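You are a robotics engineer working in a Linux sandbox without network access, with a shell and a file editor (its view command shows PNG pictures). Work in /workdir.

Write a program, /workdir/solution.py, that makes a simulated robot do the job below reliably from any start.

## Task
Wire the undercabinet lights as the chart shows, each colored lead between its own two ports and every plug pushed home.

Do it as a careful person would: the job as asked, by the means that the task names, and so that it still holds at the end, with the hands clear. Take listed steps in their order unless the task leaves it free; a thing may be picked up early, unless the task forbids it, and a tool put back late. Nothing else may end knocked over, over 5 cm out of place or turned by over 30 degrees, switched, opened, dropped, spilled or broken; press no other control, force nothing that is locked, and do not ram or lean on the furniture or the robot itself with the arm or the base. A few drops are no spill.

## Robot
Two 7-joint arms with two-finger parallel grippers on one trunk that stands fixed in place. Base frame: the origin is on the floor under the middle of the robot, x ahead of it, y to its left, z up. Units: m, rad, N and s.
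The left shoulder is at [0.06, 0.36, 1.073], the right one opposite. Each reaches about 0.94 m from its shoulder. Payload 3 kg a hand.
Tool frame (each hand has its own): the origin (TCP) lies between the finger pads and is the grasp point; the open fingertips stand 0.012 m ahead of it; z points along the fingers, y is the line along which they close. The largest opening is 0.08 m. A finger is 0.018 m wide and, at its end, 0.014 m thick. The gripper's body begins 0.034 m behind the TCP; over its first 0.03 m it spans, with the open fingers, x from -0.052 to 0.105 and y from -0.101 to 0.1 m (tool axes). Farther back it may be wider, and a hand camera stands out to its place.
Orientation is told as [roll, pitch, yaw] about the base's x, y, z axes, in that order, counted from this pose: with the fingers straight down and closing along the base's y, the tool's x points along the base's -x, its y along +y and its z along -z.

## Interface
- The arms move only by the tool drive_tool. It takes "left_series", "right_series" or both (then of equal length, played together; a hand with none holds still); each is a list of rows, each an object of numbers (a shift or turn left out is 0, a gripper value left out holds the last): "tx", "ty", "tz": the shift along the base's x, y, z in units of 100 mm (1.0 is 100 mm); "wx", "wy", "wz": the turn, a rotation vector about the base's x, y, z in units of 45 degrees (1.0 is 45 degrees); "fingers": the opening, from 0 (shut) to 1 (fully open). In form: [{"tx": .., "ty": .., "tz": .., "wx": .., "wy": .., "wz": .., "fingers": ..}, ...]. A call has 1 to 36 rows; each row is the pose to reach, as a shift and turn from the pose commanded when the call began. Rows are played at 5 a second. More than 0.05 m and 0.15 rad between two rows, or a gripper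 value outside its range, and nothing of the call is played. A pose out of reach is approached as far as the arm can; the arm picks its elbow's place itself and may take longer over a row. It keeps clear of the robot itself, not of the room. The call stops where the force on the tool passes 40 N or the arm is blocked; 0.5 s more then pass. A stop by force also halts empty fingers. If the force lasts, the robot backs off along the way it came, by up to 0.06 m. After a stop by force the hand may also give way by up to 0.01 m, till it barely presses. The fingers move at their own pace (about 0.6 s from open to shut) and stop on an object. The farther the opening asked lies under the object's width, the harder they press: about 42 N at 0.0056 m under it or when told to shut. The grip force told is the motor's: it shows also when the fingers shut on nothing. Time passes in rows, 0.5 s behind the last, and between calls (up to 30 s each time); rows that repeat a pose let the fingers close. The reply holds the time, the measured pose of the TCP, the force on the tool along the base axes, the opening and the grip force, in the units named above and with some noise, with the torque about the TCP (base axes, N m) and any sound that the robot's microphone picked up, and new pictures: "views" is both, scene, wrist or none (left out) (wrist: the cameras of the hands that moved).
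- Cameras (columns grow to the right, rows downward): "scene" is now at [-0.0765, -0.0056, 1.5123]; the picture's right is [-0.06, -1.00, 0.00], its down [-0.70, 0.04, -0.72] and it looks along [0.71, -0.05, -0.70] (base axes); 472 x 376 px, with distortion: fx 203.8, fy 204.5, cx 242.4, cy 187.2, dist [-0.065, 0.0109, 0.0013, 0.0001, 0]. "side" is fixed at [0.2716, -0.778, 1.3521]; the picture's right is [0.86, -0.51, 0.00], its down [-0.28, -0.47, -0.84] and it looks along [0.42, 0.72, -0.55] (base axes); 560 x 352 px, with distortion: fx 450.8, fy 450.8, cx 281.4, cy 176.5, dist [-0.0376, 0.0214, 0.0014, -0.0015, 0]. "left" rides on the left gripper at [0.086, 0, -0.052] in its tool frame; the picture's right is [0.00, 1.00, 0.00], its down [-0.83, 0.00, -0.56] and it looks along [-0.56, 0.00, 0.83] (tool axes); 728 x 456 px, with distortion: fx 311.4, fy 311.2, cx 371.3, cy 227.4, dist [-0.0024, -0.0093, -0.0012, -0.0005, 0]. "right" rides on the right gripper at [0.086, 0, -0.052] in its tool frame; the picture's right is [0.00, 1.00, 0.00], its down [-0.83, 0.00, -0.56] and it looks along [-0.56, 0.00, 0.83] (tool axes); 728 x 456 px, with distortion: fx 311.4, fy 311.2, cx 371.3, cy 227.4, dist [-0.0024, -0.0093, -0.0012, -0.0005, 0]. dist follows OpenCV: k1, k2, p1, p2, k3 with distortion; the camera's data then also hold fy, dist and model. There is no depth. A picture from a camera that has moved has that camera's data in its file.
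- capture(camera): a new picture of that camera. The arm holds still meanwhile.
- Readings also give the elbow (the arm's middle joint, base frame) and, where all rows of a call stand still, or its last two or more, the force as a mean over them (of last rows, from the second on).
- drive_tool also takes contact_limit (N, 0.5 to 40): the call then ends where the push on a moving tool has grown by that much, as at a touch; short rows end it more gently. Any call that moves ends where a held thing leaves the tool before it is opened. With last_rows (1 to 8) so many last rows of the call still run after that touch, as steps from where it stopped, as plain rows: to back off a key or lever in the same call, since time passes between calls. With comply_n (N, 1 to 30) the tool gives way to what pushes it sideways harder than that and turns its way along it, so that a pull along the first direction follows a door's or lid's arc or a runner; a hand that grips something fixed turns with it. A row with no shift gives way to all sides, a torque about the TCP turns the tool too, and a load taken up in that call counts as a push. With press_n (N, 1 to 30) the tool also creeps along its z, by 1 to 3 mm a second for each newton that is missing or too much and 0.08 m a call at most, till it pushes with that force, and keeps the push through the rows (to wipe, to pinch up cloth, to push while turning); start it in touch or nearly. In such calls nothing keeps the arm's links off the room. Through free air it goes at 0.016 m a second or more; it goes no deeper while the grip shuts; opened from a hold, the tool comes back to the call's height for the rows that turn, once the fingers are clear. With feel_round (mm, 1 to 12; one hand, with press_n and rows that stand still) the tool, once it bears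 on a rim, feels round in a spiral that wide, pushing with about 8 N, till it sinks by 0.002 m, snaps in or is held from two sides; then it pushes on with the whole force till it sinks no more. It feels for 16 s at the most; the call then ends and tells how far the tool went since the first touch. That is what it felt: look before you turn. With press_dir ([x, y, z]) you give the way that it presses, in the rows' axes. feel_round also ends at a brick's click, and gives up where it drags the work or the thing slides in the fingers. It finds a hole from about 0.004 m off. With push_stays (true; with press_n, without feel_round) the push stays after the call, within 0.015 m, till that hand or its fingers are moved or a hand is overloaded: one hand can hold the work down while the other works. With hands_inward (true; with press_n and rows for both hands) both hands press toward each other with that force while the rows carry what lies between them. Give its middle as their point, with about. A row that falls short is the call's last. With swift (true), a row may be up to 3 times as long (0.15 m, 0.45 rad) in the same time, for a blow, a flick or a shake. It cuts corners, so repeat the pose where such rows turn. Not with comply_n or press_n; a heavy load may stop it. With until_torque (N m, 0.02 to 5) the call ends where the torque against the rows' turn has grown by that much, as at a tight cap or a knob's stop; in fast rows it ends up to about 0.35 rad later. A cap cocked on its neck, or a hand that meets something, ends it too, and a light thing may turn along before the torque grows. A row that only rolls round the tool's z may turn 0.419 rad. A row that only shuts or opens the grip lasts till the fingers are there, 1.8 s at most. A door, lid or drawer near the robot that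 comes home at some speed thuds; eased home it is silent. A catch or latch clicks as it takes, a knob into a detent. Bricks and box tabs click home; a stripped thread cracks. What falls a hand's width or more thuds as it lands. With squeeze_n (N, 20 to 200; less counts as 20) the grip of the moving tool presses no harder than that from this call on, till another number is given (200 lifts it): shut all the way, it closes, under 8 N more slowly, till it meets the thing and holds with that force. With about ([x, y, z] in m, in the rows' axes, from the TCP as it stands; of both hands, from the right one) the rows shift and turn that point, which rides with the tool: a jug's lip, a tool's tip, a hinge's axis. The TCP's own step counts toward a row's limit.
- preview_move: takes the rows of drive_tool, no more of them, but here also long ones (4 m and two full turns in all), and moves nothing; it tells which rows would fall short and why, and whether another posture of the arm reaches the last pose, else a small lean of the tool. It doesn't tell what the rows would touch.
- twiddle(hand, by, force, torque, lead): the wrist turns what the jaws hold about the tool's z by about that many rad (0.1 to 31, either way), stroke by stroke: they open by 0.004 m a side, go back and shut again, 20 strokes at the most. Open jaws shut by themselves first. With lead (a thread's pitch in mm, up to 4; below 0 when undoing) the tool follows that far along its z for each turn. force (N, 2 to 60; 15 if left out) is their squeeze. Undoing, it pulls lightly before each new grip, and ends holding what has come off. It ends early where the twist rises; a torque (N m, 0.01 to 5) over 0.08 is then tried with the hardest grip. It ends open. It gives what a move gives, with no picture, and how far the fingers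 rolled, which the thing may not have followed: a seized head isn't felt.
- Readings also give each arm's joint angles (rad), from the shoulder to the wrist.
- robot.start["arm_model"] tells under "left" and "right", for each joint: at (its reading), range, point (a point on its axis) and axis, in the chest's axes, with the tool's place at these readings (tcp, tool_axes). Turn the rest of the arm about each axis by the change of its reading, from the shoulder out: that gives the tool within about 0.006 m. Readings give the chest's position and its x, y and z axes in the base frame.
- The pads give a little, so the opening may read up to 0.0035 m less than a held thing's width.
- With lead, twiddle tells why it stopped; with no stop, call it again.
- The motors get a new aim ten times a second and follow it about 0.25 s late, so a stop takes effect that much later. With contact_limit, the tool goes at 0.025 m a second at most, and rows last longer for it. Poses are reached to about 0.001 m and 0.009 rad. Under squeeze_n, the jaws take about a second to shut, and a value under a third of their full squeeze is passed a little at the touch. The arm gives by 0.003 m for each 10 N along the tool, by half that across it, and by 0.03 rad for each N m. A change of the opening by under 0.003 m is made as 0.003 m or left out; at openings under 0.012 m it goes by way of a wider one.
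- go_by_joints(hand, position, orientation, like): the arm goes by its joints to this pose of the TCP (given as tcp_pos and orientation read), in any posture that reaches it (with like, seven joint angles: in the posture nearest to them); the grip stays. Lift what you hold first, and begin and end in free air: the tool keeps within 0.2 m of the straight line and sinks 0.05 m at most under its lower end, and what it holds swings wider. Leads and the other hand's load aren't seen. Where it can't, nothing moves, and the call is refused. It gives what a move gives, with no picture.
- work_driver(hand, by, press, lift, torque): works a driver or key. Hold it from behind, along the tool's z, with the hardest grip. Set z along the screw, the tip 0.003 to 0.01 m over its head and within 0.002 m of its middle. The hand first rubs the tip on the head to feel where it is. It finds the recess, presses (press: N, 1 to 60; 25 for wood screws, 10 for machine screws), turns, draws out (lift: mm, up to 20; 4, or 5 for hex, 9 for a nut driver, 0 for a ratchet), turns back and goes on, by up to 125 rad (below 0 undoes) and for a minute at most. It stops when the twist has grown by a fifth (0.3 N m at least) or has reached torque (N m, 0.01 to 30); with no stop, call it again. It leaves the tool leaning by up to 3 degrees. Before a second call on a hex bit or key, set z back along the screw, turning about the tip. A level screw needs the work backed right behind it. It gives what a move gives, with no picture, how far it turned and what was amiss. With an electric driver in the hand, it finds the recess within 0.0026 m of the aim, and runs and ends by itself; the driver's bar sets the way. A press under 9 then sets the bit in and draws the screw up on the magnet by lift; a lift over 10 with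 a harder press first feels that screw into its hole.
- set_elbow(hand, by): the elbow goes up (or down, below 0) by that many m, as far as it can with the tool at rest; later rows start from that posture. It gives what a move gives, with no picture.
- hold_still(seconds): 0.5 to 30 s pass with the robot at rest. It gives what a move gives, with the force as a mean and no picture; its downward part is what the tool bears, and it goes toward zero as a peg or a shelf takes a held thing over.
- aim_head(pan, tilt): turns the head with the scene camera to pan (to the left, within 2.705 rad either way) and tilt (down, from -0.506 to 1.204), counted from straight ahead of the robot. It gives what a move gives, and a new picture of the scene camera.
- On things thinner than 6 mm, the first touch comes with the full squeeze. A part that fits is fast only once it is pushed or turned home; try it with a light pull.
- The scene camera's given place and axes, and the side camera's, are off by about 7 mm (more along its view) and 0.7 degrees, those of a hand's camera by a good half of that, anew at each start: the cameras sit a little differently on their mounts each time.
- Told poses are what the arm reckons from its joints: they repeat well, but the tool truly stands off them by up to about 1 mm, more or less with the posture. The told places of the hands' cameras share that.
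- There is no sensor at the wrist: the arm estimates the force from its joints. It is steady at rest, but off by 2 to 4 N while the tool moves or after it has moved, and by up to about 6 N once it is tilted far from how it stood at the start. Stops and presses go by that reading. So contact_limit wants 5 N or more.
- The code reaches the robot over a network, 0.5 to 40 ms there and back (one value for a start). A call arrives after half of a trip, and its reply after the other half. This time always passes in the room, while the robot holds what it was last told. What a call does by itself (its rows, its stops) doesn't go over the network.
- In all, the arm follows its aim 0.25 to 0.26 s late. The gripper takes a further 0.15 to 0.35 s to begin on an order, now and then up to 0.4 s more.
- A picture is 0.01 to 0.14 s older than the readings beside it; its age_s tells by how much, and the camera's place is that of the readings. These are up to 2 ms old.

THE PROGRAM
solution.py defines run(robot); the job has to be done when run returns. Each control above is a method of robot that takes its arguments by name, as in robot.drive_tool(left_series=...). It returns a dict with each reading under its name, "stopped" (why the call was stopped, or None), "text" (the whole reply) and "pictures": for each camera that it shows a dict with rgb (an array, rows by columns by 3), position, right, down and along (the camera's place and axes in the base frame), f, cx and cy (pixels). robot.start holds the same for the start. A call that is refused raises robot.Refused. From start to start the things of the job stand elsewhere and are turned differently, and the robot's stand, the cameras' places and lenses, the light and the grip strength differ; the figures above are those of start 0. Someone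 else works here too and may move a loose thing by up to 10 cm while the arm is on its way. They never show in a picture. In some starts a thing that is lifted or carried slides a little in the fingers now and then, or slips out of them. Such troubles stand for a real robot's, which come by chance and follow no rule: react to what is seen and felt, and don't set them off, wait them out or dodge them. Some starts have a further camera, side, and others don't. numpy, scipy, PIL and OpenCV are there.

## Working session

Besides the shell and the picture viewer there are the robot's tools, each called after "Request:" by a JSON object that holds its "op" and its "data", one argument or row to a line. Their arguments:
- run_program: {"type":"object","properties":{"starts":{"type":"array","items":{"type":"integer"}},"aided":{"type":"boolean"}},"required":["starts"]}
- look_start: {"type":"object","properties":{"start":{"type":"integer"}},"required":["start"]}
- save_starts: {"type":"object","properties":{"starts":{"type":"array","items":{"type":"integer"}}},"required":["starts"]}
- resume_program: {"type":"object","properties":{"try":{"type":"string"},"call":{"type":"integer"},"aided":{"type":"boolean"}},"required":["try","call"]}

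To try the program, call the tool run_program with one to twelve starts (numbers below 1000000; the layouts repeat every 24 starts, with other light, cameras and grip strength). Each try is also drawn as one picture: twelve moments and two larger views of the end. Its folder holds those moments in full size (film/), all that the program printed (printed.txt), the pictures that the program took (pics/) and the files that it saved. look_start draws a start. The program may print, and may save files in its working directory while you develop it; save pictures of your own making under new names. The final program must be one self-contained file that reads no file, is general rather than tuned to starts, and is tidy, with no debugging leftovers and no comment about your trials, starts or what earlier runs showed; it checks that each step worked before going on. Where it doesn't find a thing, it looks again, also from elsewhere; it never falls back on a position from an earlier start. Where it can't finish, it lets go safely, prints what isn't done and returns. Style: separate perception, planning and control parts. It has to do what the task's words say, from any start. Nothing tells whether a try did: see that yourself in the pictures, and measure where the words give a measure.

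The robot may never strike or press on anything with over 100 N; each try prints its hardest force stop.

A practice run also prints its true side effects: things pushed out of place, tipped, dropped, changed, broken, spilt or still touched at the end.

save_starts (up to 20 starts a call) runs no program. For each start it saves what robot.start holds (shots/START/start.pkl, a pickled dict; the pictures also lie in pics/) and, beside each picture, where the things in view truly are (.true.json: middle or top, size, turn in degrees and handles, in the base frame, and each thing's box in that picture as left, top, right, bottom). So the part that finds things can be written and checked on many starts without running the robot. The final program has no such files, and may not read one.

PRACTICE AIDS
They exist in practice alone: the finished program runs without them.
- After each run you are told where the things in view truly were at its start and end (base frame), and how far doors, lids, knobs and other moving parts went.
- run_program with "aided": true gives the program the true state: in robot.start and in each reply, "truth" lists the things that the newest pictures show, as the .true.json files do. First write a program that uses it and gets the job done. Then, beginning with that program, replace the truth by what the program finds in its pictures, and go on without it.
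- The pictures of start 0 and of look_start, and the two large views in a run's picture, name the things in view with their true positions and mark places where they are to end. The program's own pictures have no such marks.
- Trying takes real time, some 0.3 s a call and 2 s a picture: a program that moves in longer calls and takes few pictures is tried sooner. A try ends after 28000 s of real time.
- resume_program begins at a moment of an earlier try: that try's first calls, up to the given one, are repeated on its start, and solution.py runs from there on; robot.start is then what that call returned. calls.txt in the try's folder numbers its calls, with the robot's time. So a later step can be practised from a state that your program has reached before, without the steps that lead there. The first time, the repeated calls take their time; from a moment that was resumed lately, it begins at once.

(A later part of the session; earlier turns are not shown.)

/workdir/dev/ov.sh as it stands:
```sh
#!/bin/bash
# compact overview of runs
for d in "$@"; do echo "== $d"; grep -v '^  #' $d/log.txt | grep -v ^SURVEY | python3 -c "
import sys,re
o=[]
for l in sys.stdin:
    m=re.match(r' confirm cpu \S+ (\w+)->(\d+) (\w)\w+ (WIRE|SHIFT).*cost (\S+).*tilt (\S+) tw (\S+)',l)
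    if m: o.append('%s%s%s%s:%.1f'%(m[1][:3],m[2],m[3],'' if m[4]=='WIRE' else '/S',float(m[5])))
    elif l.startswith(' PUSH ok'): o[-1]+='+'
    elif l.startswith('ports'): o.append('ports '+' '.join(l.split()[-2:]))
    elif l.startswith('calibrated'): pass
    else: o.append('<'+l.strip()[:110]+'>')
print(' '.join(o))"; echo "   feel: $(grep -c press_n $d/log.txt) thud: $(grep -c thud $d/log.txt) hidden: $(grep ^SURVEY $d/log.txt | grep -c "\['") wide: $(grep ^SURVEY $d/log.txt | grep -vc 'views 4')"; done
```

Request:
{"op": "run_program", "data": {
  "starts": [1010,1011,1012,1013,1014,1015,1016,1017,1018,1019,1020,1021]
}}

```text
start 1010: the program ran to its end; ended at 480 s after 228 calls; force stops 0; side effects: none; picture: runs/013_start1010/film.png
truly, at the start (base frame, m): yellow lead middle [0.605, 0.381, 0.743]; yellow plug middle [0.703, 0.395, 0.747], turned -98.0 degrees; yellow plug middle [0.695, 0.339, 0.747], turned -98.0 degrees; red lead middle [0.65, 0.297, 0.743]; red plug middle [0.753, 0.287, 0.747], turned -126.0 degrees; red plug middle [0.72, 0.241, 0.747], turned -126.0 degrees; blue lead middle [0.55, 0.104, 0.742]; blue plug middle [0.646, 0.131, 0.747], turned -91.0 degrees; blue plug middle [0.645, 0.075, 0.747], turned -91.0 degrees; black lead middle [0.624, -0.024, 0.743]; black plug middle [0.707, 0.03, 0.747], turned -73.0 degrees; black plug middle [0.724, -0.024, 0.747], turned -73.0 degrees; white lead middle [0.585, -0.121, 0.743]; white plug middle [0.679, -0.091, 0.747], turned -89.0 degrees; white plug middle [0.681, -0.147, 0.747], turned -89.0 degrees; green lead middle [0.575, -0.28, 0.743]
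truly, at the end (base frame, m): yellow lead middle [0.693, 0.25, 0.758]; yellow plug middle [0.785, 0.305, 0.776], turned -90.0 degrees; yellow plug middle [0.786, 0.195, 0.775], turned -90.0 degrees; red lead middle [0.697, 0.293, 0.758]; red plug middle [0.786, 0.375, 0.775], turned -90.0 degrees; red plug middle [0.786, 0.24, 0.775], turned -90.0 degrees; blue lead middle [0.693, 0.012, 0.757]; blue plug middle [0.786, 0.072, 0.775], turned -90.0 degrees; blue plug middle [0.786, -0.048, 0.775], turned -90.0 degrees; black lead middle [0.695, 0.071, 0.758]; black plug middle [0.786, 0.15, 0.775], turned -89.0 degrees; black plug middle [0.786, -0.003, 0.775], turned -90.0 degrees; white lead middle [0.692, -0.174, 0.758]; white plug middle [0.786, -0.138, 0.775], turned -90.0 degrees; white plug middle [0.786, -0.214, 0.775], turned -90.0 degrees; green lead middle [0.704, -0.199, 0.761]
All plugs are home.

start 1011: the program ran to its end; ended at 431 s after 201 calls; force stops 0; side effects: none; picture: runs/013_start1011/film.png
truly, at the start (base frame, m): yellow lead middle [0.637, 0.163, 0.743]; yellow plug middle [0.716, 0.223, 0.747], turned -69.0 degrees; yellow plug middle [0.736, 0.17, 0.747], turned -69.0 degrees; red lead middle [0.651, 0.084, 0.744]; red plug middle [0.747, 0.055, 0.747], turned -123.0 degrees; red plug middle [0.715, 0.009, 0.747], turned -123.0 degrees; blue lead middle [0.584, -0.116, 0.743]; blue plug middle [0.673, -0.062, 0.747], turned -70.0 degrees; blue plug middle [0.682, -0.13, 0.747], turned -82.0 degrees; black lead middle [0.659, -0.185, 0.743]; black plug middle [0.753, -0.155, 0.747], turned -90.0 degrees; black plug middle [0.755, -0.211, 0.747], turned -88.0 degrees; white lead middle [0.662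, -0.311, 0.743]; white plug middle [0.747, -0.26, 0.747], turned -75.0 degrees; white plug middle [0.762, -0.314, 0.747], turned -75.0 degrees; green lead middle [0.664, -0.5, 0.743]
truly, at the end (base frame, m): yellow lead middle [0.694, 0.05, 0.758]; yellow plug middle [0.785, 0.105, 0.776], turned -90.0 degrees; yellow plug middle [0.786, -0.005, 0.775], turned -90.0 degrees; red lead middle [0.694, 0.108, 0.758]; red plug middle [0.786, 0.175, 0.775], turned -90.0 degrees; red plug middle [0.786, 0.04, 0.775], turned -90.0 degrees; blue lead middle [0.696, -0.169, 0.758]; blue plug middle [0.786, -0.128, 0.775], turned -90.0 degrees; blue plug middle [0.786, -0.248, 0.775], turned -90.0 degrees; black lead middle [0.698, -0.141, 0.76]; black plug middle [0.786, -0.05, 0.775], turned -89.0 degrees; black plug middle [0.786, -0.204, 0.775], turned -90.0 degrees; white lead middle [0.692, -0.377, 0.757]; white plug middle [0.786, -0.339, 0.775], turned -90.0 degrees; white plug middle [0.786, -0.414, 0.775], turned -90.0 degrees; green lead middle [0.702, -0.399, 0.761]
All plugs are home.

start 1012: the program ran to its end; ended at 413 s after 190 calls; force stops 0; side effects: none; picture: runs/013_start1012/film.png
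truly, at the start (base frame, m): yellow lead middle [0.601, 0.26, 0.743]; yellow plug middle [0.698, 0.276, 0.747], turned -97.0 degrees; yellow plug middle [0.692, 0.221, 0.747], turned -97.0 degrees; red lead middle [0.648, 0.094, 0.743]; red plug middle [0.716, 0.166, 0.747], turned -60.0 degrees; red plug middle [0.744, 0.118, 0.747], turned -60.0 degrees; blue lead middle [0.558, -0.001, 0.742]; blue plug middle [0.651, 0.031, 0.747], turned -87.0 degrees; blue plug middle [0.654, -0.025, 0.747], turned -87.0 degrees; black lead middle [0.669, -0.061, 0.743]; black plug middle [0.756, 0.0, 0.747], turned -96.0 degrees; black plug middle [0.749, -0.056, 0.747], turned -96.0 degrees; white lead middle [0.634, -0.244, 0.744]; white plug middle [0.736, -0.245, 0.747], turned -106.0 degrees; white plug middle [0.715, -0.3, 0.749], turned -107.0 degrees; green lead middle [0.661, -0.323, 0.743]
truly, at the end (base frame, m): yellow lead middle [0.693, 0.153, 0.757]; yellow plug middle [0.786, 0.205, 0.775], turned -90.0 degrees; yellow plug middle [0.786, 0.095, 0.775], turned -90.0 degrees; red lead middle [0.694, 0.202, 0.757]; red plug middle [0.786, 0.275, 0.775], turned -90.0 degrees; red plug middle [0.786, 0.14, 0.775], turned -90.0 degrees; blue lead middle [0.694, -0.082, 0.757]; blue plug middle [0.786, -0.028, 0.775], turned -90.0 degrees; blue plug middle [0.786, -0.148, 0.775], turned -90.0 degrees; black lead middle [0.715, -0.025, 0.764]; black plug middle [0.786, -0.103, 0.775], turned -90.0 degrees; black plug middle [0.786, 0.05, 0.776], turned -90.0 degrees; white lead middle [0.692, -0.274, 0.757]; white plug middle [0.786, -0.238, 0.775], turned -90.0 degrees; white plug middle [0.786, -0.314, 0.775], turned -90.0 degrees; green lead middle [0.703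, -0.3, 0.763]
All plugs are home.

start 1013: the program ran to its end; ended at 440 s after 201 calls; force stops 1, the hardest at 40 N; side effects: none; picture: runs/013_start1013/film.png
truly, at the start (base frame, m): yellow lead middle [0.55, 0.417, 0.742]; yellow plug middle [0.648, 0.404, 0.747], turned -113.0 degrees; yellow plug middle [0.626, 0.353, 0.747], turned -113.0 degrees; red lead middle [0.6, 0.262, 0.743]; red plug middle [0.692, 0.296, 0.747], turned -85.0 degrees; red plug middle [0.697, 0.241, 0.747], turned -88.0 degrees; blue lead middle [0.639, 0.168, 0.743]; blue plug middle [0.736, 0.145, 0.747], turned -120.0 degrees; blue plug middle [0.708, 0.097, 0.747], turned -120.0 degrees; black lead middle [0.633, -0.04, 0.743]; black plug middle [0.724, 0.001, 0.747], turned -82.0 degrees; black plug middle [0.732, -0.054, 0.747], turned -82.0 degrees; white lead middle [0.628, -0.206, 0.744]; white plug middle [0.71, -0.147, 0.747], turned -73.0 degrees; white plug middle [0.725, -0.201, 0.748], turned -69.0 degrees; green lead middle [0.65, -0.295, 0.745]
truly, at the end (base frame, m): yellow lead middle [0.693, 0.249, 0.758]; yellow plug middle [0.786, 0.305, 0.775], turned -90.0 degrees; yellow plug middle [0.786, 0.195, 0.775], turned -90.0 degrees; red lead middle [0.694, 0.307, 0.757]; red plug middle [0.786, 0.375, 0.775], turned -90.0 degrees; red plug middle [0.786, 0.24, 0.775], turned -90.0 degrees; blue lead middle [0.696, 0.012, 0.76]; blue plug middle [0.786, 0.072, 0.775], turned -90.0 degrees; blue plug middle [0.786, -0.049, 0.775], turned -90.0 degrees; black lead middle [0.696, 0.072, 0.757]; black plug middle [0.786, 0.15, 0.775], turned -90.0 degrees; black plug middle [0.786, -0.004, 0.775], turned -90.0 degrees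; white lead middle [0.714, -0.15, 0.762]; white plug middle [0.786, -0.139, 0.775], turned -90.0 degrees; white plug middle [0.785, -0.213, 0.775], turned -93.0 degrees; green lead middle [0.705, -0.208, 0.768]
All plugs are home.

start 1014: the program ran to its end; ended at 418 s after 191 calls; force stops 1, the hardest at 47 N; side effects: none; picture: runs/013_start1014/film.png
truly, at the start (base frame, m): yellow lead middle [0.584, 0.238, 0.743]; yellow plug middle [0.681, 0.216, 0.747], turned -119.0 degrees; yellow plug middle [0.653, 0.167, 0.747], turned -119.0 degrees; red lead middle [0.578, 0.046, 0.743]; red plug middle [0.672, 0.079, 0.747], turned -87.0 degrees; red plug middle [0.675, 0.023, 0.747], turned -87.0 degrees; blue lead middle [0.641, -0.076, 0.743]; blue plug middle [0.736, -0.047, 0.747], turned -89.0 degrees; blue plug middle [0.736, -0.103, 0.747], turned -89.0 degrees; black lead middle [0.669, -0.199, 0.743]; black plug middle [0.743, -0.146, 0.747], turned -58.0 degrees; black plug middle [0.772, -0.193, 0.747], turned -58.0 degrees; white lead middle [0.613, -0.276, 0.743]; white plug middle [0.707, -0.246, 0.747], turned -89.0 degrees; white plug middle [0.709, -0.302, 0.747], turned -89.0 degrees; green lead middle [0.606, -0.424, 0.743]
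truly, at the end (base frame, m): yellow lead middle [0.693, 0.099, 0.757]; yellow plug middle [0.786, 0.155, 0.775], turned -90.0 degrees; yellow plug middle [0.786, 0.044, 0.775], turned -89.0 degrees; red lead middle [0.694, 0.157, 0.758]; red plug middle [0.786, 0.225, 0.775], turned -90.0 degrees; red plug middle [0.786, 0.09, 0.775], turned -90.0 degrees; blue lead middle [0.695, -0.121, 0.758]; blue plug middle [0.786, -0.078, 0.775], turned -90.0 degrees; blue plug middle [0.786, -0.199, 0.775], turned -90.0 degrees; black lead middle [0.699, -0.094, 0.763]; black plug middle [0.786, -0.001, 0.775], turned -89.0 degrees; black plug middle [0.786, -0.154, 0.775], turned -89.0 degrees; white lead middle [0.692, -0.324, 0.757]; white plug middle [0.786, -0.289, 0.775], turned -90.0 degrees; white plug middle [0.786, -0.364, 0.775], turned -90.0 degrees; green lead middle [0.703, -0.349, 0.763]
All plugs are home.

start 1015: the program ran to its end; ended at 477 s after 212 calls; force stops 1, the hardest at 42 N; side effects: none; picture: runs/013_start1015/film.png
truly, at the start (base frame, m): yellow lead middle [0.639, 0.238, 0.743]; yellow plug middle [0.735, 0.217, 0.747], turned -119.0 degrees; yellow plug middle [0.708, 0.168, 0.747], turned -119.0 degrees; red lead middle [0.594, 0.055, 0.743]; red plug middle [0.691, 0.079, 0.747], turned -92.0 degrees; red plug middle [0.688, 0.023, 0.747], turned -92.0 degrees; blue lead middle [0.599, -0.151, 0.743]; blue plug middle [0.677, -0.09, 0.747], turned -68.0 degrees; blue plug middle [0.698, -0.142, 0.747], turned -68.0 degrees; black lead middle [0.668, -0.238, 0.743]; black plug middle [0.756, -0.191, 0.747], turned -78.0 degrees; black plug middle [0.767, -0.246, 0.747], turned -78.0 degrees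; white lead middle [0.598, -0.261, 0.744]; white plug middle [0.692, -0.295, 0.747], turned -125.0 degrees; white plug middle [0.658, -0.339, 0.747], turned -127.0 degrees; green lead middle [0.617, -0.409, 0.743]
truly, at the end (base frame, m): yellow lead middle [0.701, 0.059, 0.759]; yellow plug middle [0.785, 0.105, 0.776], turned -90.0 degrees; yellow plug middle [0.786, -0.005, 0.775], turned -90.0 degrees; red lead middle [0.694, 0.107, 0.756]; red plug middle [0.786, 0.175, 0.775], turned -90.0 degrees; red plug middle [0.786, 0.04, 0.775], turned -90.0 degrees; blue lead middle [0.693, -0.188, 0.757]; blue plug middle [0.786, -0.128, 0.775], turned -90.0 degrees; blue plug middle [0.786, -0.249, 0.775], turned -90.0 degrees; black lead middle [0.696, -0.129, 0.758]; black plug middle [0.786, -0.05, 0.775], turned -90.0 degrees; black plug middle [0.786, -0.204, 0.775], turned -90.0 degrees; white lead middle [0.692, -0.377, 0.757]; white plug middle [0.785, -0.339, 0.775], turned -90.0 degrees; white plug middle [0.786, -0.414, 0.775], turned -90.0 degrees; green lead middle [0.705, -0.399, 0.756]
All plugs are home.

start 1016: the program ran to its end; ended at 487 s after 218 calls; force stops 1, the hardest at 42 N; side effects: none; picture: runs/013_start1016/film.png
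truly, at the start (base frame, m): yellow lead middle [0.594, 0.275, 0.743]; yellow plug middle [0.692, 0.277, 0.747], turned -105.0 degrees; yellow plug middle [0.678, 0.223, 0.747], turned -105.0 degrees; red lead middle [0.597, 0.068, 0.743]; red plug middle [0.664, 0.142, 0.747], turned -59.0 degrees; red plug middle [0.693, 0.093, 0.747], turned -58.0 degrees; blue lead middle [0.555, 0.008, 0.744]; blue plug middle [0.65, 0.03, 0.747], turned -97.0 degrees; blue plug middle [0.65, -0.029, 0.747], turned -93.0 degrees; black lead middle [0.595, -0.157, 0.743]; black plug middle [0.679, -0.102, 0.747], turned -73.0 degrees; black plug middle [0.694, -0.156, 0.748], turned -75.0 degrees; white lead middle [0.628, -0.212, 0.744]; white plug middle [0.728, -0.222, 0.747], turned -109.0 degrees; white plug middle [0.706, -0.272, 0.747], turned -112.0 degrees; green lead middle [0.645, -0.384, 0.743]
truly, at the end (base frame, m): yellow lead middle [0.713, 0.153, 0.767]; yellow plug middle [0.785, 0.205, 0.775], turned -90.0 degrees; yellow plug middle [0.785, 0.095, 0.776], turned -90.0 degrees; red lead middle [0.694, 0.207, 0.757]; red plug middle [0.786, 0.274, 0.775], turned -89.0 degrees; red plug middle [0.786, 0.14, 0.775], turned -90.0 degrees; blue lead middle [0.693, -0.088, 0.757]; blue plug middle [0.786, -0.028, 0.775], turned -90.0 degrees; blue plug middle [0.786, -0.149, 0.775], turned -90.0 degrees; black lead middle [0.696, -0.024, 0.757]; black plug middle [0.786, 0.05, 0.775], turned -90.0 degrees; black plug middle [0.785, -0.104, 0.776], turned -90.0 degrees; white lead middle [0.695, -0.261, 0.757]; white plug middle [0.785, -0.238, 0.775], turned -93.0 degrees; white plug middle [0.786, -0.314, 0.775], turned -90.0 degrees; green lead middle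 [0.703, -0.299, 0.762]
All plugs are home.

start 1017: the program ran to its end; ended at 623 s after 266 calls; force stops 3, the hardest at 44 N; side effects: none; picture: runs/013_start1017/film.png
truly, at the start (base frame, m): yellow lead middle [0.661, 0.277, 0.743]; yellow plug middle [0.757, 0.298, 0.747], turned -94.0 degrees; yellow plug middle [0.753, 0.242, 0.747], turned -94.0 degrees; red lead middle [0.551, 0.007, 0.742]; red plug middle [0.648, 0.029, 0.747], turned -94.0 degrees; red plug middle [0.645, -0.028, 0.748], turned -95.0 degrees; blue lead middle [0.641, -0.029, 0.744]; blue plug middle [0.744, 0.001, 0.747], turned -112.0 degrees; blue plug middle [0.723, -0.05, 0.747], turned -112.0 degrees; black lead middle [0.63, -0.219, 0.743]; black plug middle [0.72, -0.175, 0.747], turned -82.0 degrees; black plug middle [0.728, -0.231, 0.747], turned -80.0 degrees; white lead middle [0.625, -0.289, 0.744]; white plug middle [0.718, -0.267, 0.747], turned -95.0 degrees; white plug middle [0.723, -0.323, 0.747], turned -93.0 degrees; green lead middle [0.533, -0.332, 0.741]
truly, at the end (base frame, m): yellow lead middle [0.698, 0.107, 0.761]; yellow plug middle [0.786, 0.155, 0.775], turned -90.0 degrees; yellow plug middle [0.784, 0.045, 0.774], turned -90.0 degrees; red lead middle [0.697, 0.161, 0.761]; red plug middle [0.786, 0.225, 0.775], turned -90.0 degrees; red plug middle [0.786, 0.09, 0.775], turned -90.0 degrees; blue lead middle [0.698, -0.162, 0.758]; blue plug middle [0.786, -0.078, 0.775], turned -90.0 degrees; blue plug middle [0.786, -0.199, 0.775], turned -90.0 degrees; black lead middle [0.697, -0.081, 0.758]; black plug middle [0.786, 0.0, 0.775], turned -90.0 degrees; black plug middle [0.786, -0.154, 0.775],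 turned -90.0 degrees; white lead middle [0.693, -0.32, 0.757]; white plug middle [0.786, -0.289, 0.775], turned -90.0 degrees; white plug middle [0.786, -0.364, 0.775], turned -90.0 degrees; green lead middle [0.729, -0.35, 0.767]
All plugs are home.

start 1018: the program ran to its end; ended at 540 s after 242 calls; force stops 0; side effects: none; picture: runs/013_start1018/film.png
truly, at the start (base frame, m): yellow lead middle [0.641, 0.447, 0.743]; yellow plug middle [0.733, 0.411, 0.747], turned -128.0 degrees; yellow plug middle [0.699, 0.367, 0.747], turned -128.0 degrees; red lead middle [0.675, 0.164, 0.743]; red plug middle [0.746, 0.233, 0.747], turned -62.0 degrees; red plug middle [0.772, 0.184, 0.747], turned -62.0 degrees; blue lead middle [0.621, 0.079, 0.744]; blue plug middle [0.694, 0.151, 0.748], turned -59.0 degrees; blue plug middle [0.715, 0.099, 0.747], turned -61.0 degrees; black lead middle [0.622, 0.008, 0.745]; black plug middle [0.721, -0.008, 0.747], turned -114.0 degrees; black plug middle [0.696, -0.056, 0.747], turned -115.0 degrees; white lead middle [0.613, -0.127, 0.743]; white plug middle [0.71, -0.115, 0.747], turned -97.0 degrees; white plug middle [0.704, -0.17, 0.747], turned -102.0 degrees; green lead middle [0.572, -0.221, 0.743]
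truly, at the end (base frame, m): yellow lead middle [0.697, 0.249, 0.758]; yellow plug middle [0.785, 0.305, 0.775], turned -90.0 degrees; yellow plug middle [0.786, 0.195, 0.775], turned -90.0 degrees; red lead middle [0.697, 0.307, 0.754]; red plug middle [0.786, 0.375, 0.775], turned -90.0 degrees; red plug middle [0.785, 0.24, 0.774], turned -91.0 degrees; blue lead middle [0.697, 0.033, 0.772]; blue plug middle [0.786, 0.072, 0.775], turned 92.0 degrees; blue plug middle [0.785, -0.048, 0.775], turned -92.0 degrees; black lead middle [0.695, 0.072, 0.765]; black plug middle [0.786, 0.149, 0.775], turned -89.0 degrees; black plug middle [0.786, -0.004, 0.775], turned -90.0 degrees; white lead middle [0.692, -0.174, 0.757]; white plug middle [0.786, -0.139, 0.775], turned -90.0 degrees; white plug middle [0.786, -0.214, 0.775], turned -90.0 degrees; green lead middle [0.703, -0.2, 0.763]
All plugs are home.

start 1019: the program ran to its end; ended at 562 s after 260 calls; force stops 1, the hardest at 46 N; side effects: none; picture: runs/013_start1019/film.png
truly, at the start (base frame, m): yellow lead middle [0.646, 0.23, 0.743]; yellow plug middle [0.745, 0.228, 0.747], turned -107.0 degrees; yellow plug middle [0.729, 0.174, 0.747], turned -107.0 degrees; red lead middle [0.589, 0.112, 0.743]; red plug middle [0.689, 0.11, 0.747], turned -107.0 degrees; red plug middle [0.672, 0.057, 0.747], turned -107.0 degrees; blue lead middle [0.659, -0.073, 0.743]; blue plug middle [0.743, -0.021, 0.747], turned -75.0 degrees; blue plug middle [0.758, -0.075, 0.747], turned -75.0 degrees; black lead middle [0.602, -0.16, 0.743]; black plug middle [0.702, -0.153, 0.747], turned -103.0 degrees; black plug middle [0.689, -0.208, 0.747], turned -103.0 degrees; white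 lead middle [0.652, -0.262, 0.743]; white plug middle [0.75, -0.247, 0.747], turned -98.0 degrees; white plug middle [0.742, -0.303, 0.747], turned -98.0 degrees; green lead middle [0.671, -0.521, 0.743]
truly, at the end (base frame, m): yellow lead middle [0.694, 0.108, 0.759]; yellow plug middle [0.786, 0.155, 0.776], turned -90.0 degrees; yellow plug middle [0.786, 0.045, 0.775], turned -90.0 degrees; red lead middle [0.697, 0.146, 0.754]; red plug middle [0.785, 0.225, 0.774], turned -89.0 degrees; red plug middle [0.786, 0.09, 0.775], turned -90.0 degrees; blue lead middle [0.693, -0.136, 0.756]; blue plug middle [0.786, -0.078, 0.775], turned -90.0 degrees; blue plug middle [0.785, -0.198, 0.774], turned -91.0 degrees; black lead middle [0.698, -0.088, 0.756]; black plug middle [0.786, 0.0, 0.774], turned -90.0 degrees; black plug middle [0.786, -0.153, 0.775], turned -90.0 degrees; white lead middle [0.692, -0.326, 0.757]; white plug middle [0.786, -0.289, 0.775], turned -90.0 degrees; white plug middle [0.786, -0.364, 0.775], turned -90.0 degrees; green lead middle [0.703, -0.348, 0.763]
All plugs are home.

start 1020: the program ran to its end; ended at 656 s after 290 calls; force stops 0; side effects: none; picture: runs/013_start1020/film.png
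truly, at the start (base frame, m): yellow lead middle [0.594, 0.098, 0.743]; yellow plug middle [0.662, 0.17, 0.747], turned -59.0 degrees; yellow plug middle [0.69, 0.122, 0.747], turned -59.0 degrees; red lead middle [0.655, 0.009, 0.744]; red plug middle [0.727, 0.071, 0.747], turned -71.0 degrees; red plug middle [0.758, 0.02, 0.747], turned -67.0 degrees; blue lead middle [0.655, -0.019, 0.744]; blue plug middle [0.747, -0.066, 0.747], turned -131.0 degrees; blue plug middle [0.704, -0.101, 0.747], turned -130.0 degrees; black lead middle [0.641, -0.265, 0.743]; black plug middle [0.725, -0.21, 0.747], turned -72.0 degrees; black plug middle [0.742, -0.268, 0.747], turned -76.0 degrees; white lead middle [0.624, -0.361, 0.744]; white plug middle [0.738, -0.36, 0.747], turned -98.0 degrees; white plug middle [0.694, -0.392, 0.748], turned -90.0 degrees; green lead middle [0.609, -0.447, 0.744]
truly, at the end (base frame, m): yellow lead middle [0.7, 0.026, 0.762]; yellow plug middle [0.786, 0.104, 0.775], turned -89.0 degrees; yellow plug middle [0.785, -0.006, 0.775], turned -88.0 degrees; red lead middle [0.729, 0.051, 0.772]; red plug middle [0.785, 0.173, 0.775], turned -86.0 degrees; red plug middle [0.785, 0.038, 0.775], turned -86.0 degrees; blue lead middle [0.73, -0.114, 0.774]; blue plug middle [0.75, -0.069, 0.759], turned -43.0 degrees; blue plug middle [0.785, -0.248, 0.775], turned -94.0 degrees; black lead middle [0.698, -0.125, 0.759]; black plug middle [0.785, -0.051, 0.774], turned -88.0 degrees; black plug middle [0.786, -0.204, 0.775], turned -90.0 degrees; white lead middle [0.693, -0.377, 0.758]; white plug middle [0.786, -0.339, 0.775], turned -90.0 degrees; white plug middle [0.785, -0.414, 0.775], turned -90.0 degrees; green lead middle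 [0.703, -0.4, 0.763]
Not done: blue in port 6 from the left.

start 1021: the program ran to its end; ended at 514 s after 214 calls; force stops 2, the hardest at 49 N; side effects: none; picture: runs/013_start1021/film.png
truly, at the start (base frame, m): yellow lead middle [0.606, 0.21, 0.744]; yellow plug middle [0.69, 0.279, 0.747], turned -61.0 degrees; yellow plug middle [0.695, 0.219, 0.747], turned -63.0 degrees; red lead middle [0.671, 0.182, 0.749]; red plug middle [0.721, 0.114, 0.748], turned 49.0 degrees; red plug middle [0.693, 0.093, 0.747], turned 3.0 degrees; blue lead middle [0.558, -0.063, 0.742]; blue plug middle [0.647, -0.02, 0.747], turned -80.0 degrees; blue plug middle [0.657, -0.075, 0.747], turned -80.0 degrees; black lead middle [0.644, -0.129, 0.743]; black plug middle [0.734, -0.087, 0.747], turned -83.0 degrees; black plug middle [0.742, -0.143, 0.747], turned -83.0 degrees; white lead middle [0.661, -0.307, 0.743]; white plug middle [0.734, -0.24, 0.747], turned -64.0 degrees; white plug middle [0.759, -0.29, 0.747], turned -64.0 degrees; green lead middle [0.684, -0.424, 0.743]
truly, at the end (base frame, m): yellow lead middle [0.693, 0.1, 0.757]; yellow plug middle [0.786, 0.155, 0.775], turned -90.0 degrees; yellow plug middle [0.786, 0.045, 0.775], turned -90.0 degrees; red lead middle [0.694, 0.162, 0.764]; red plug middle [0.786, 0.09, 0.775], turned 90.0 degrees; red plug middle [0.785, 0.225, 0.776], turned 90.0 degrees; blue lead middle [0.693, -0.138, 0.758]; blue plug middle [0.786, -0.078, 0.775], turned -90.0 degrees; blue plug middle [0.786, -0.199, 0.775], turned -90.0 degrees; black lead middle [0.696, -0.078, 0.757]; black plug middle [0.786, 0.0, 0.775], turned -90.0 degrees; black plug middle [0.786, -0.154,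 0.775], turned -90.0 degrees; white lead middle [0.692, -0.329, 0.758]; white plug middle [0.786, -0.289, 0.775], turned -90.0 degrees; white plug middle [0.786, -0.364, 0.775], turned -90.0 degrees; green lead middle [0.703, -0.349, 0.761]
All plugs are home.
```

```bash
cd /workdir/dev; ls; wc -l src/*.py; ./ov.sh ../runs/013_start1020 | tail -40
```

```text
build.sh
cal007.pkl
e1.py
e2.py
e3.py
ed.py
explore_base.py
geo.py
kin.py
lib.py
mont.py
ov.sh
pr.sh
pushes.py
seq.py
short.py
src
src_008
src_009
src_011
src_013
t1.py
t10.py
t11.py
t12.py
t13.py
t14.py
t15.py
t16.py
t17.py
t18.py
t19.py
t2.py
t20.py
t21.py
t22.py
t23.py
t24.py
t25.py
t26.py
t27.py
t28.py
t29.py
t3.py
t30.py
t31.py
t32.py
t33.py
t34.py
t35.py
t36.py
t37.py
t38.py
t39.py
t4.py
t40.py
t5.py
t6.py
t7.py
t8.py
t9.py
t_cal.py
tail.py
  119 src/00_head.py
  184 src/10_view.py
  168 src/20_bench.py
   47 src/30_colour.py
  293 src/35_plugs.py
  252 src/50_grasps.py
  126 src/55_order.py
  138 src/70_arms.py
  163 src/75_hand.py
  200 src/90_job.py
 1690 total
== ../runs/013_start1020
ports 0.0345 ryrykbkbgwwg red2l:0.6+ yel3r:0.6+ yel1l:0.3+ red0l/S:3.1 red0l:0.5+ gre11r:0.3+ whi9r:0.3+ whi10r:0.4 <!! take Setback something kept the fingers from coming down> bla6r:0.3+ blu7r:0.3+ gre8r/S:7.6 bla4r/S:3.8 bla4r:0.4+ gre8r:0.9+ whi10r:0.6+ blu5r/S:6.7 <!! take Setback the fingers do not hold the plug> blu5r:12.3 <!! take Setback the fingers do not hold the plug> blu5r/S:9.4 <!! set_down Setback the lead is caught> blu5r/S:3.6 <!! set_down Setback the lead is caught> <!! confirm Setback the plug is harder to take than it seemed> blu5r:10.2 <!! take Setback the fingers do not hold the plug> <!! confirm Setback the plug is harder to take than it seemed> blu5r/S:3.9 <!! set_down Setback the lead is caught> <END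 655.7>
   feel: 0 thud: 0 hidden: 3 wide: 2
```

```bash
cd /workdir/dev; tail -40 ../runs/013_start1020/log.txt | cut -c1-260; ls ../runs/013_start1020
```

```text
  #260 capture t 591.1 [] {'camera': 'right'}  
 confirm cpu 0.1 blue->5 right WIRE cost 10.25 plug [-45.6, 93.5, 30.2] h-29 r-3 open 35 tilt 12 tw 20 grip [-7.9, 0.0, 8.5]
  #261 drive_tool t 592.6 [('r', 3)]  ([0.7401, -0.0554, 0.8128], [-1.0, -0.0, 0.0], 0.0349)  
  #262 drive_tool t 594.7 [('r', 7)] {'contact_limit': 10.0} ([0.7452, -0.0562, 0.778], [1.0, -2.0, 0.0], 0.0349)  
  #263 drive_tool t 596.0 [('r', 1)]  ([0.7441, -0.0576, 0.7776], [-4.0, -4.0, 1.0], 0.009)  
!! take Setback the fingers do not hold the plug
  #264 drive_tool t 597.4 [('r', 2)]  ([0.744, -0.0575, 0.7777], [1.0, -1.0, -0.0], 0.0237)  
  #265 drive_tool t 601.2 [('r', 3)] {'contact_limit': 14.0} ([0.731, -0.0553, 0.8597], [-0.0, 1.0, -1.0], 0.0237)  
  #266 drive_tool t 603.9 [('l', 10), ('r', 10)] {'views': 'wrist'}  
  #267 drive_tool t 605.4 [('l', 4), ('r', 4)] {'views': 'wrist'}  
SURVEY 21 cpu 1.0 views 4 plugs 12  filled [0, 1, 2, 3, 4, 6, 7, 8, 9, 10, 11] blue->5 right SHIFT [-80.0, 30.6, 22.6] h-0 r-39 cost 3.56 plug [-41.9, 90.6, 21.6] h-28 r-39 open 21 tilt 40 tw -10 grip [-37.5, 6.4, 26.9]
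  #268 drive_tool t 609.1 [('l', 11), ('r', 11)]   
  #269 capture t 609.1 [] {'camera': 'right'}  
!! confirm Setback the plug is harder to take than it seemed
  #270 drive_tool t 610.9 [('r', 2)]  ([0.7229, -0.0441, 0.8488], [0.0, 0.0, 0.0], 0.024)  
  #271 drive_tool t 611.9 [('r', 1)] {'contact_limit': 14.0} ([0.7228, -0.0441, 0.8608], [1.0, -1.0, -1.0], 0.024)  
  #272 drive_tool t 614.4 [('l', 10), ('r', 10)] {'views': 'wrist'}  
  #273 drive_tool t 616.0 [('l', 4), ('r', 4)] {'views': 'wrist'}  
SURVEY 22 cpu 1.1 views 4 plugs 12  filled [0, 1, 2, 3, 4, 6, 7, 8, 9, 10, 11] blue->5 right SHIFT [-80.0, 25.7, 18.0] h0 r-50 cost 3.89 plug [-34.3, 85.7, 17.0] h-27 r-50 open 18 tilt 50 tw 0 grip [-53.8, 3.8, 37.3]
  #274 drive_tool t 619.8 [('l', 11), ('r', 11)]   
  #275 capture t 619.8 [] {'camera': 'right'}  
 confirm cpu 0.2 blue->5 right SHIFT [-80.0, 25.7, 19.2] h0 r-44 cost 3.89 plug [-34.1, 85.7, 18.2] h-28 r-44 open 18 tilt 45 tw 0 grip [-53.4, 10.3, 37.4]
  #276 drive_tool t 621.3 [('r', 3)]  ([0.718, -0.0405, 0.8305], [1.0, 1.0, -0.0], 0.0173)  
  #277 drive_tool t 623.3 [('r', 7)] {'contact_limit': 10.0} ([0.7179, -0.0401, 0.7954], [-1.0, -0.0, -0.0], 0.0173)  
  #278 drive_tool t 624.4 [('r', 1)]  ([0.718, -0.0401, 0.7954], [-1.0, 0.0, -0.0], 0.0022)  
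  #279 drive_tool t 628.2 [('r', 8)] {'contact_limit': 14.0} ([0.704, -0.0562, 0.8381], [2.0, 4.0, -4.0], 0.0026) stopped in row 4 (right hand): the force on the tool changed by as much as was asked; the commanded pose now lies on the row's line, as far along 
  #280 drive_tool t 629.7 [('r', 1)] {'contact_limit': 14.0} ([0.7155, -0.0363, 0.8389], [-0.0, 1.0, -3.0], 0.0022)  
  #281 drive_tool t 632.0 [('r', 9)] {'contact_limit': 8.0} ([0.7166, -0.0361, 0.7972], [1.0, -1.0, -0.0], 0.0022)  
!! set_down Setback the lead is caught
  #282 drive_tool t 633.2 [('r', 2)]  ([0.7175, -0.0361, 0.7976], [1.0, -2.0, -1.0], 0.0243)  
  #283 drive_tool t 636.4 [('r', 2)] {'contact_limit': 14.0} ([0.7172, -0.0361, 0.8607], [-0.0, 0.0, -0.0], 0.0243)  
  #284 drive_tool t 638.9 [('l', 10), ('r', 10)] {'views': 'wrist'}  
  #285 drive_tool t 640.5 [('l', 4), ('r', 4)] {'views': 'wrist'}  
  #286 drive_tool t 643.5 [('l', 4), ('r', 4)] {'views': 'wrist'}  
  #287 drive_tool t 645.6 [('l', 7), ('r', 7)] {'views': 'wrist'}  
  #288 drive_tool t 648.8 [('l', 6), ('r', 6)] {'views': 'wrist'}  
  #289 drive_tool t 651.1 [('l', 5), ('r', 5)] {'views': 'wrist'}  
SURVEY 23 cpu 3.9 views 12 plugs 12  filled [0, 1, 2, 3, 4, 6, 7, 8, 9, 10, 11] None
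  #290 drive_tool t 655.7 [('l', 9), ('r', 9)]   
END 655.7
calls.txt
film
film.png
log.pkl
log.txt
pics
printed.txt
solution.py
```

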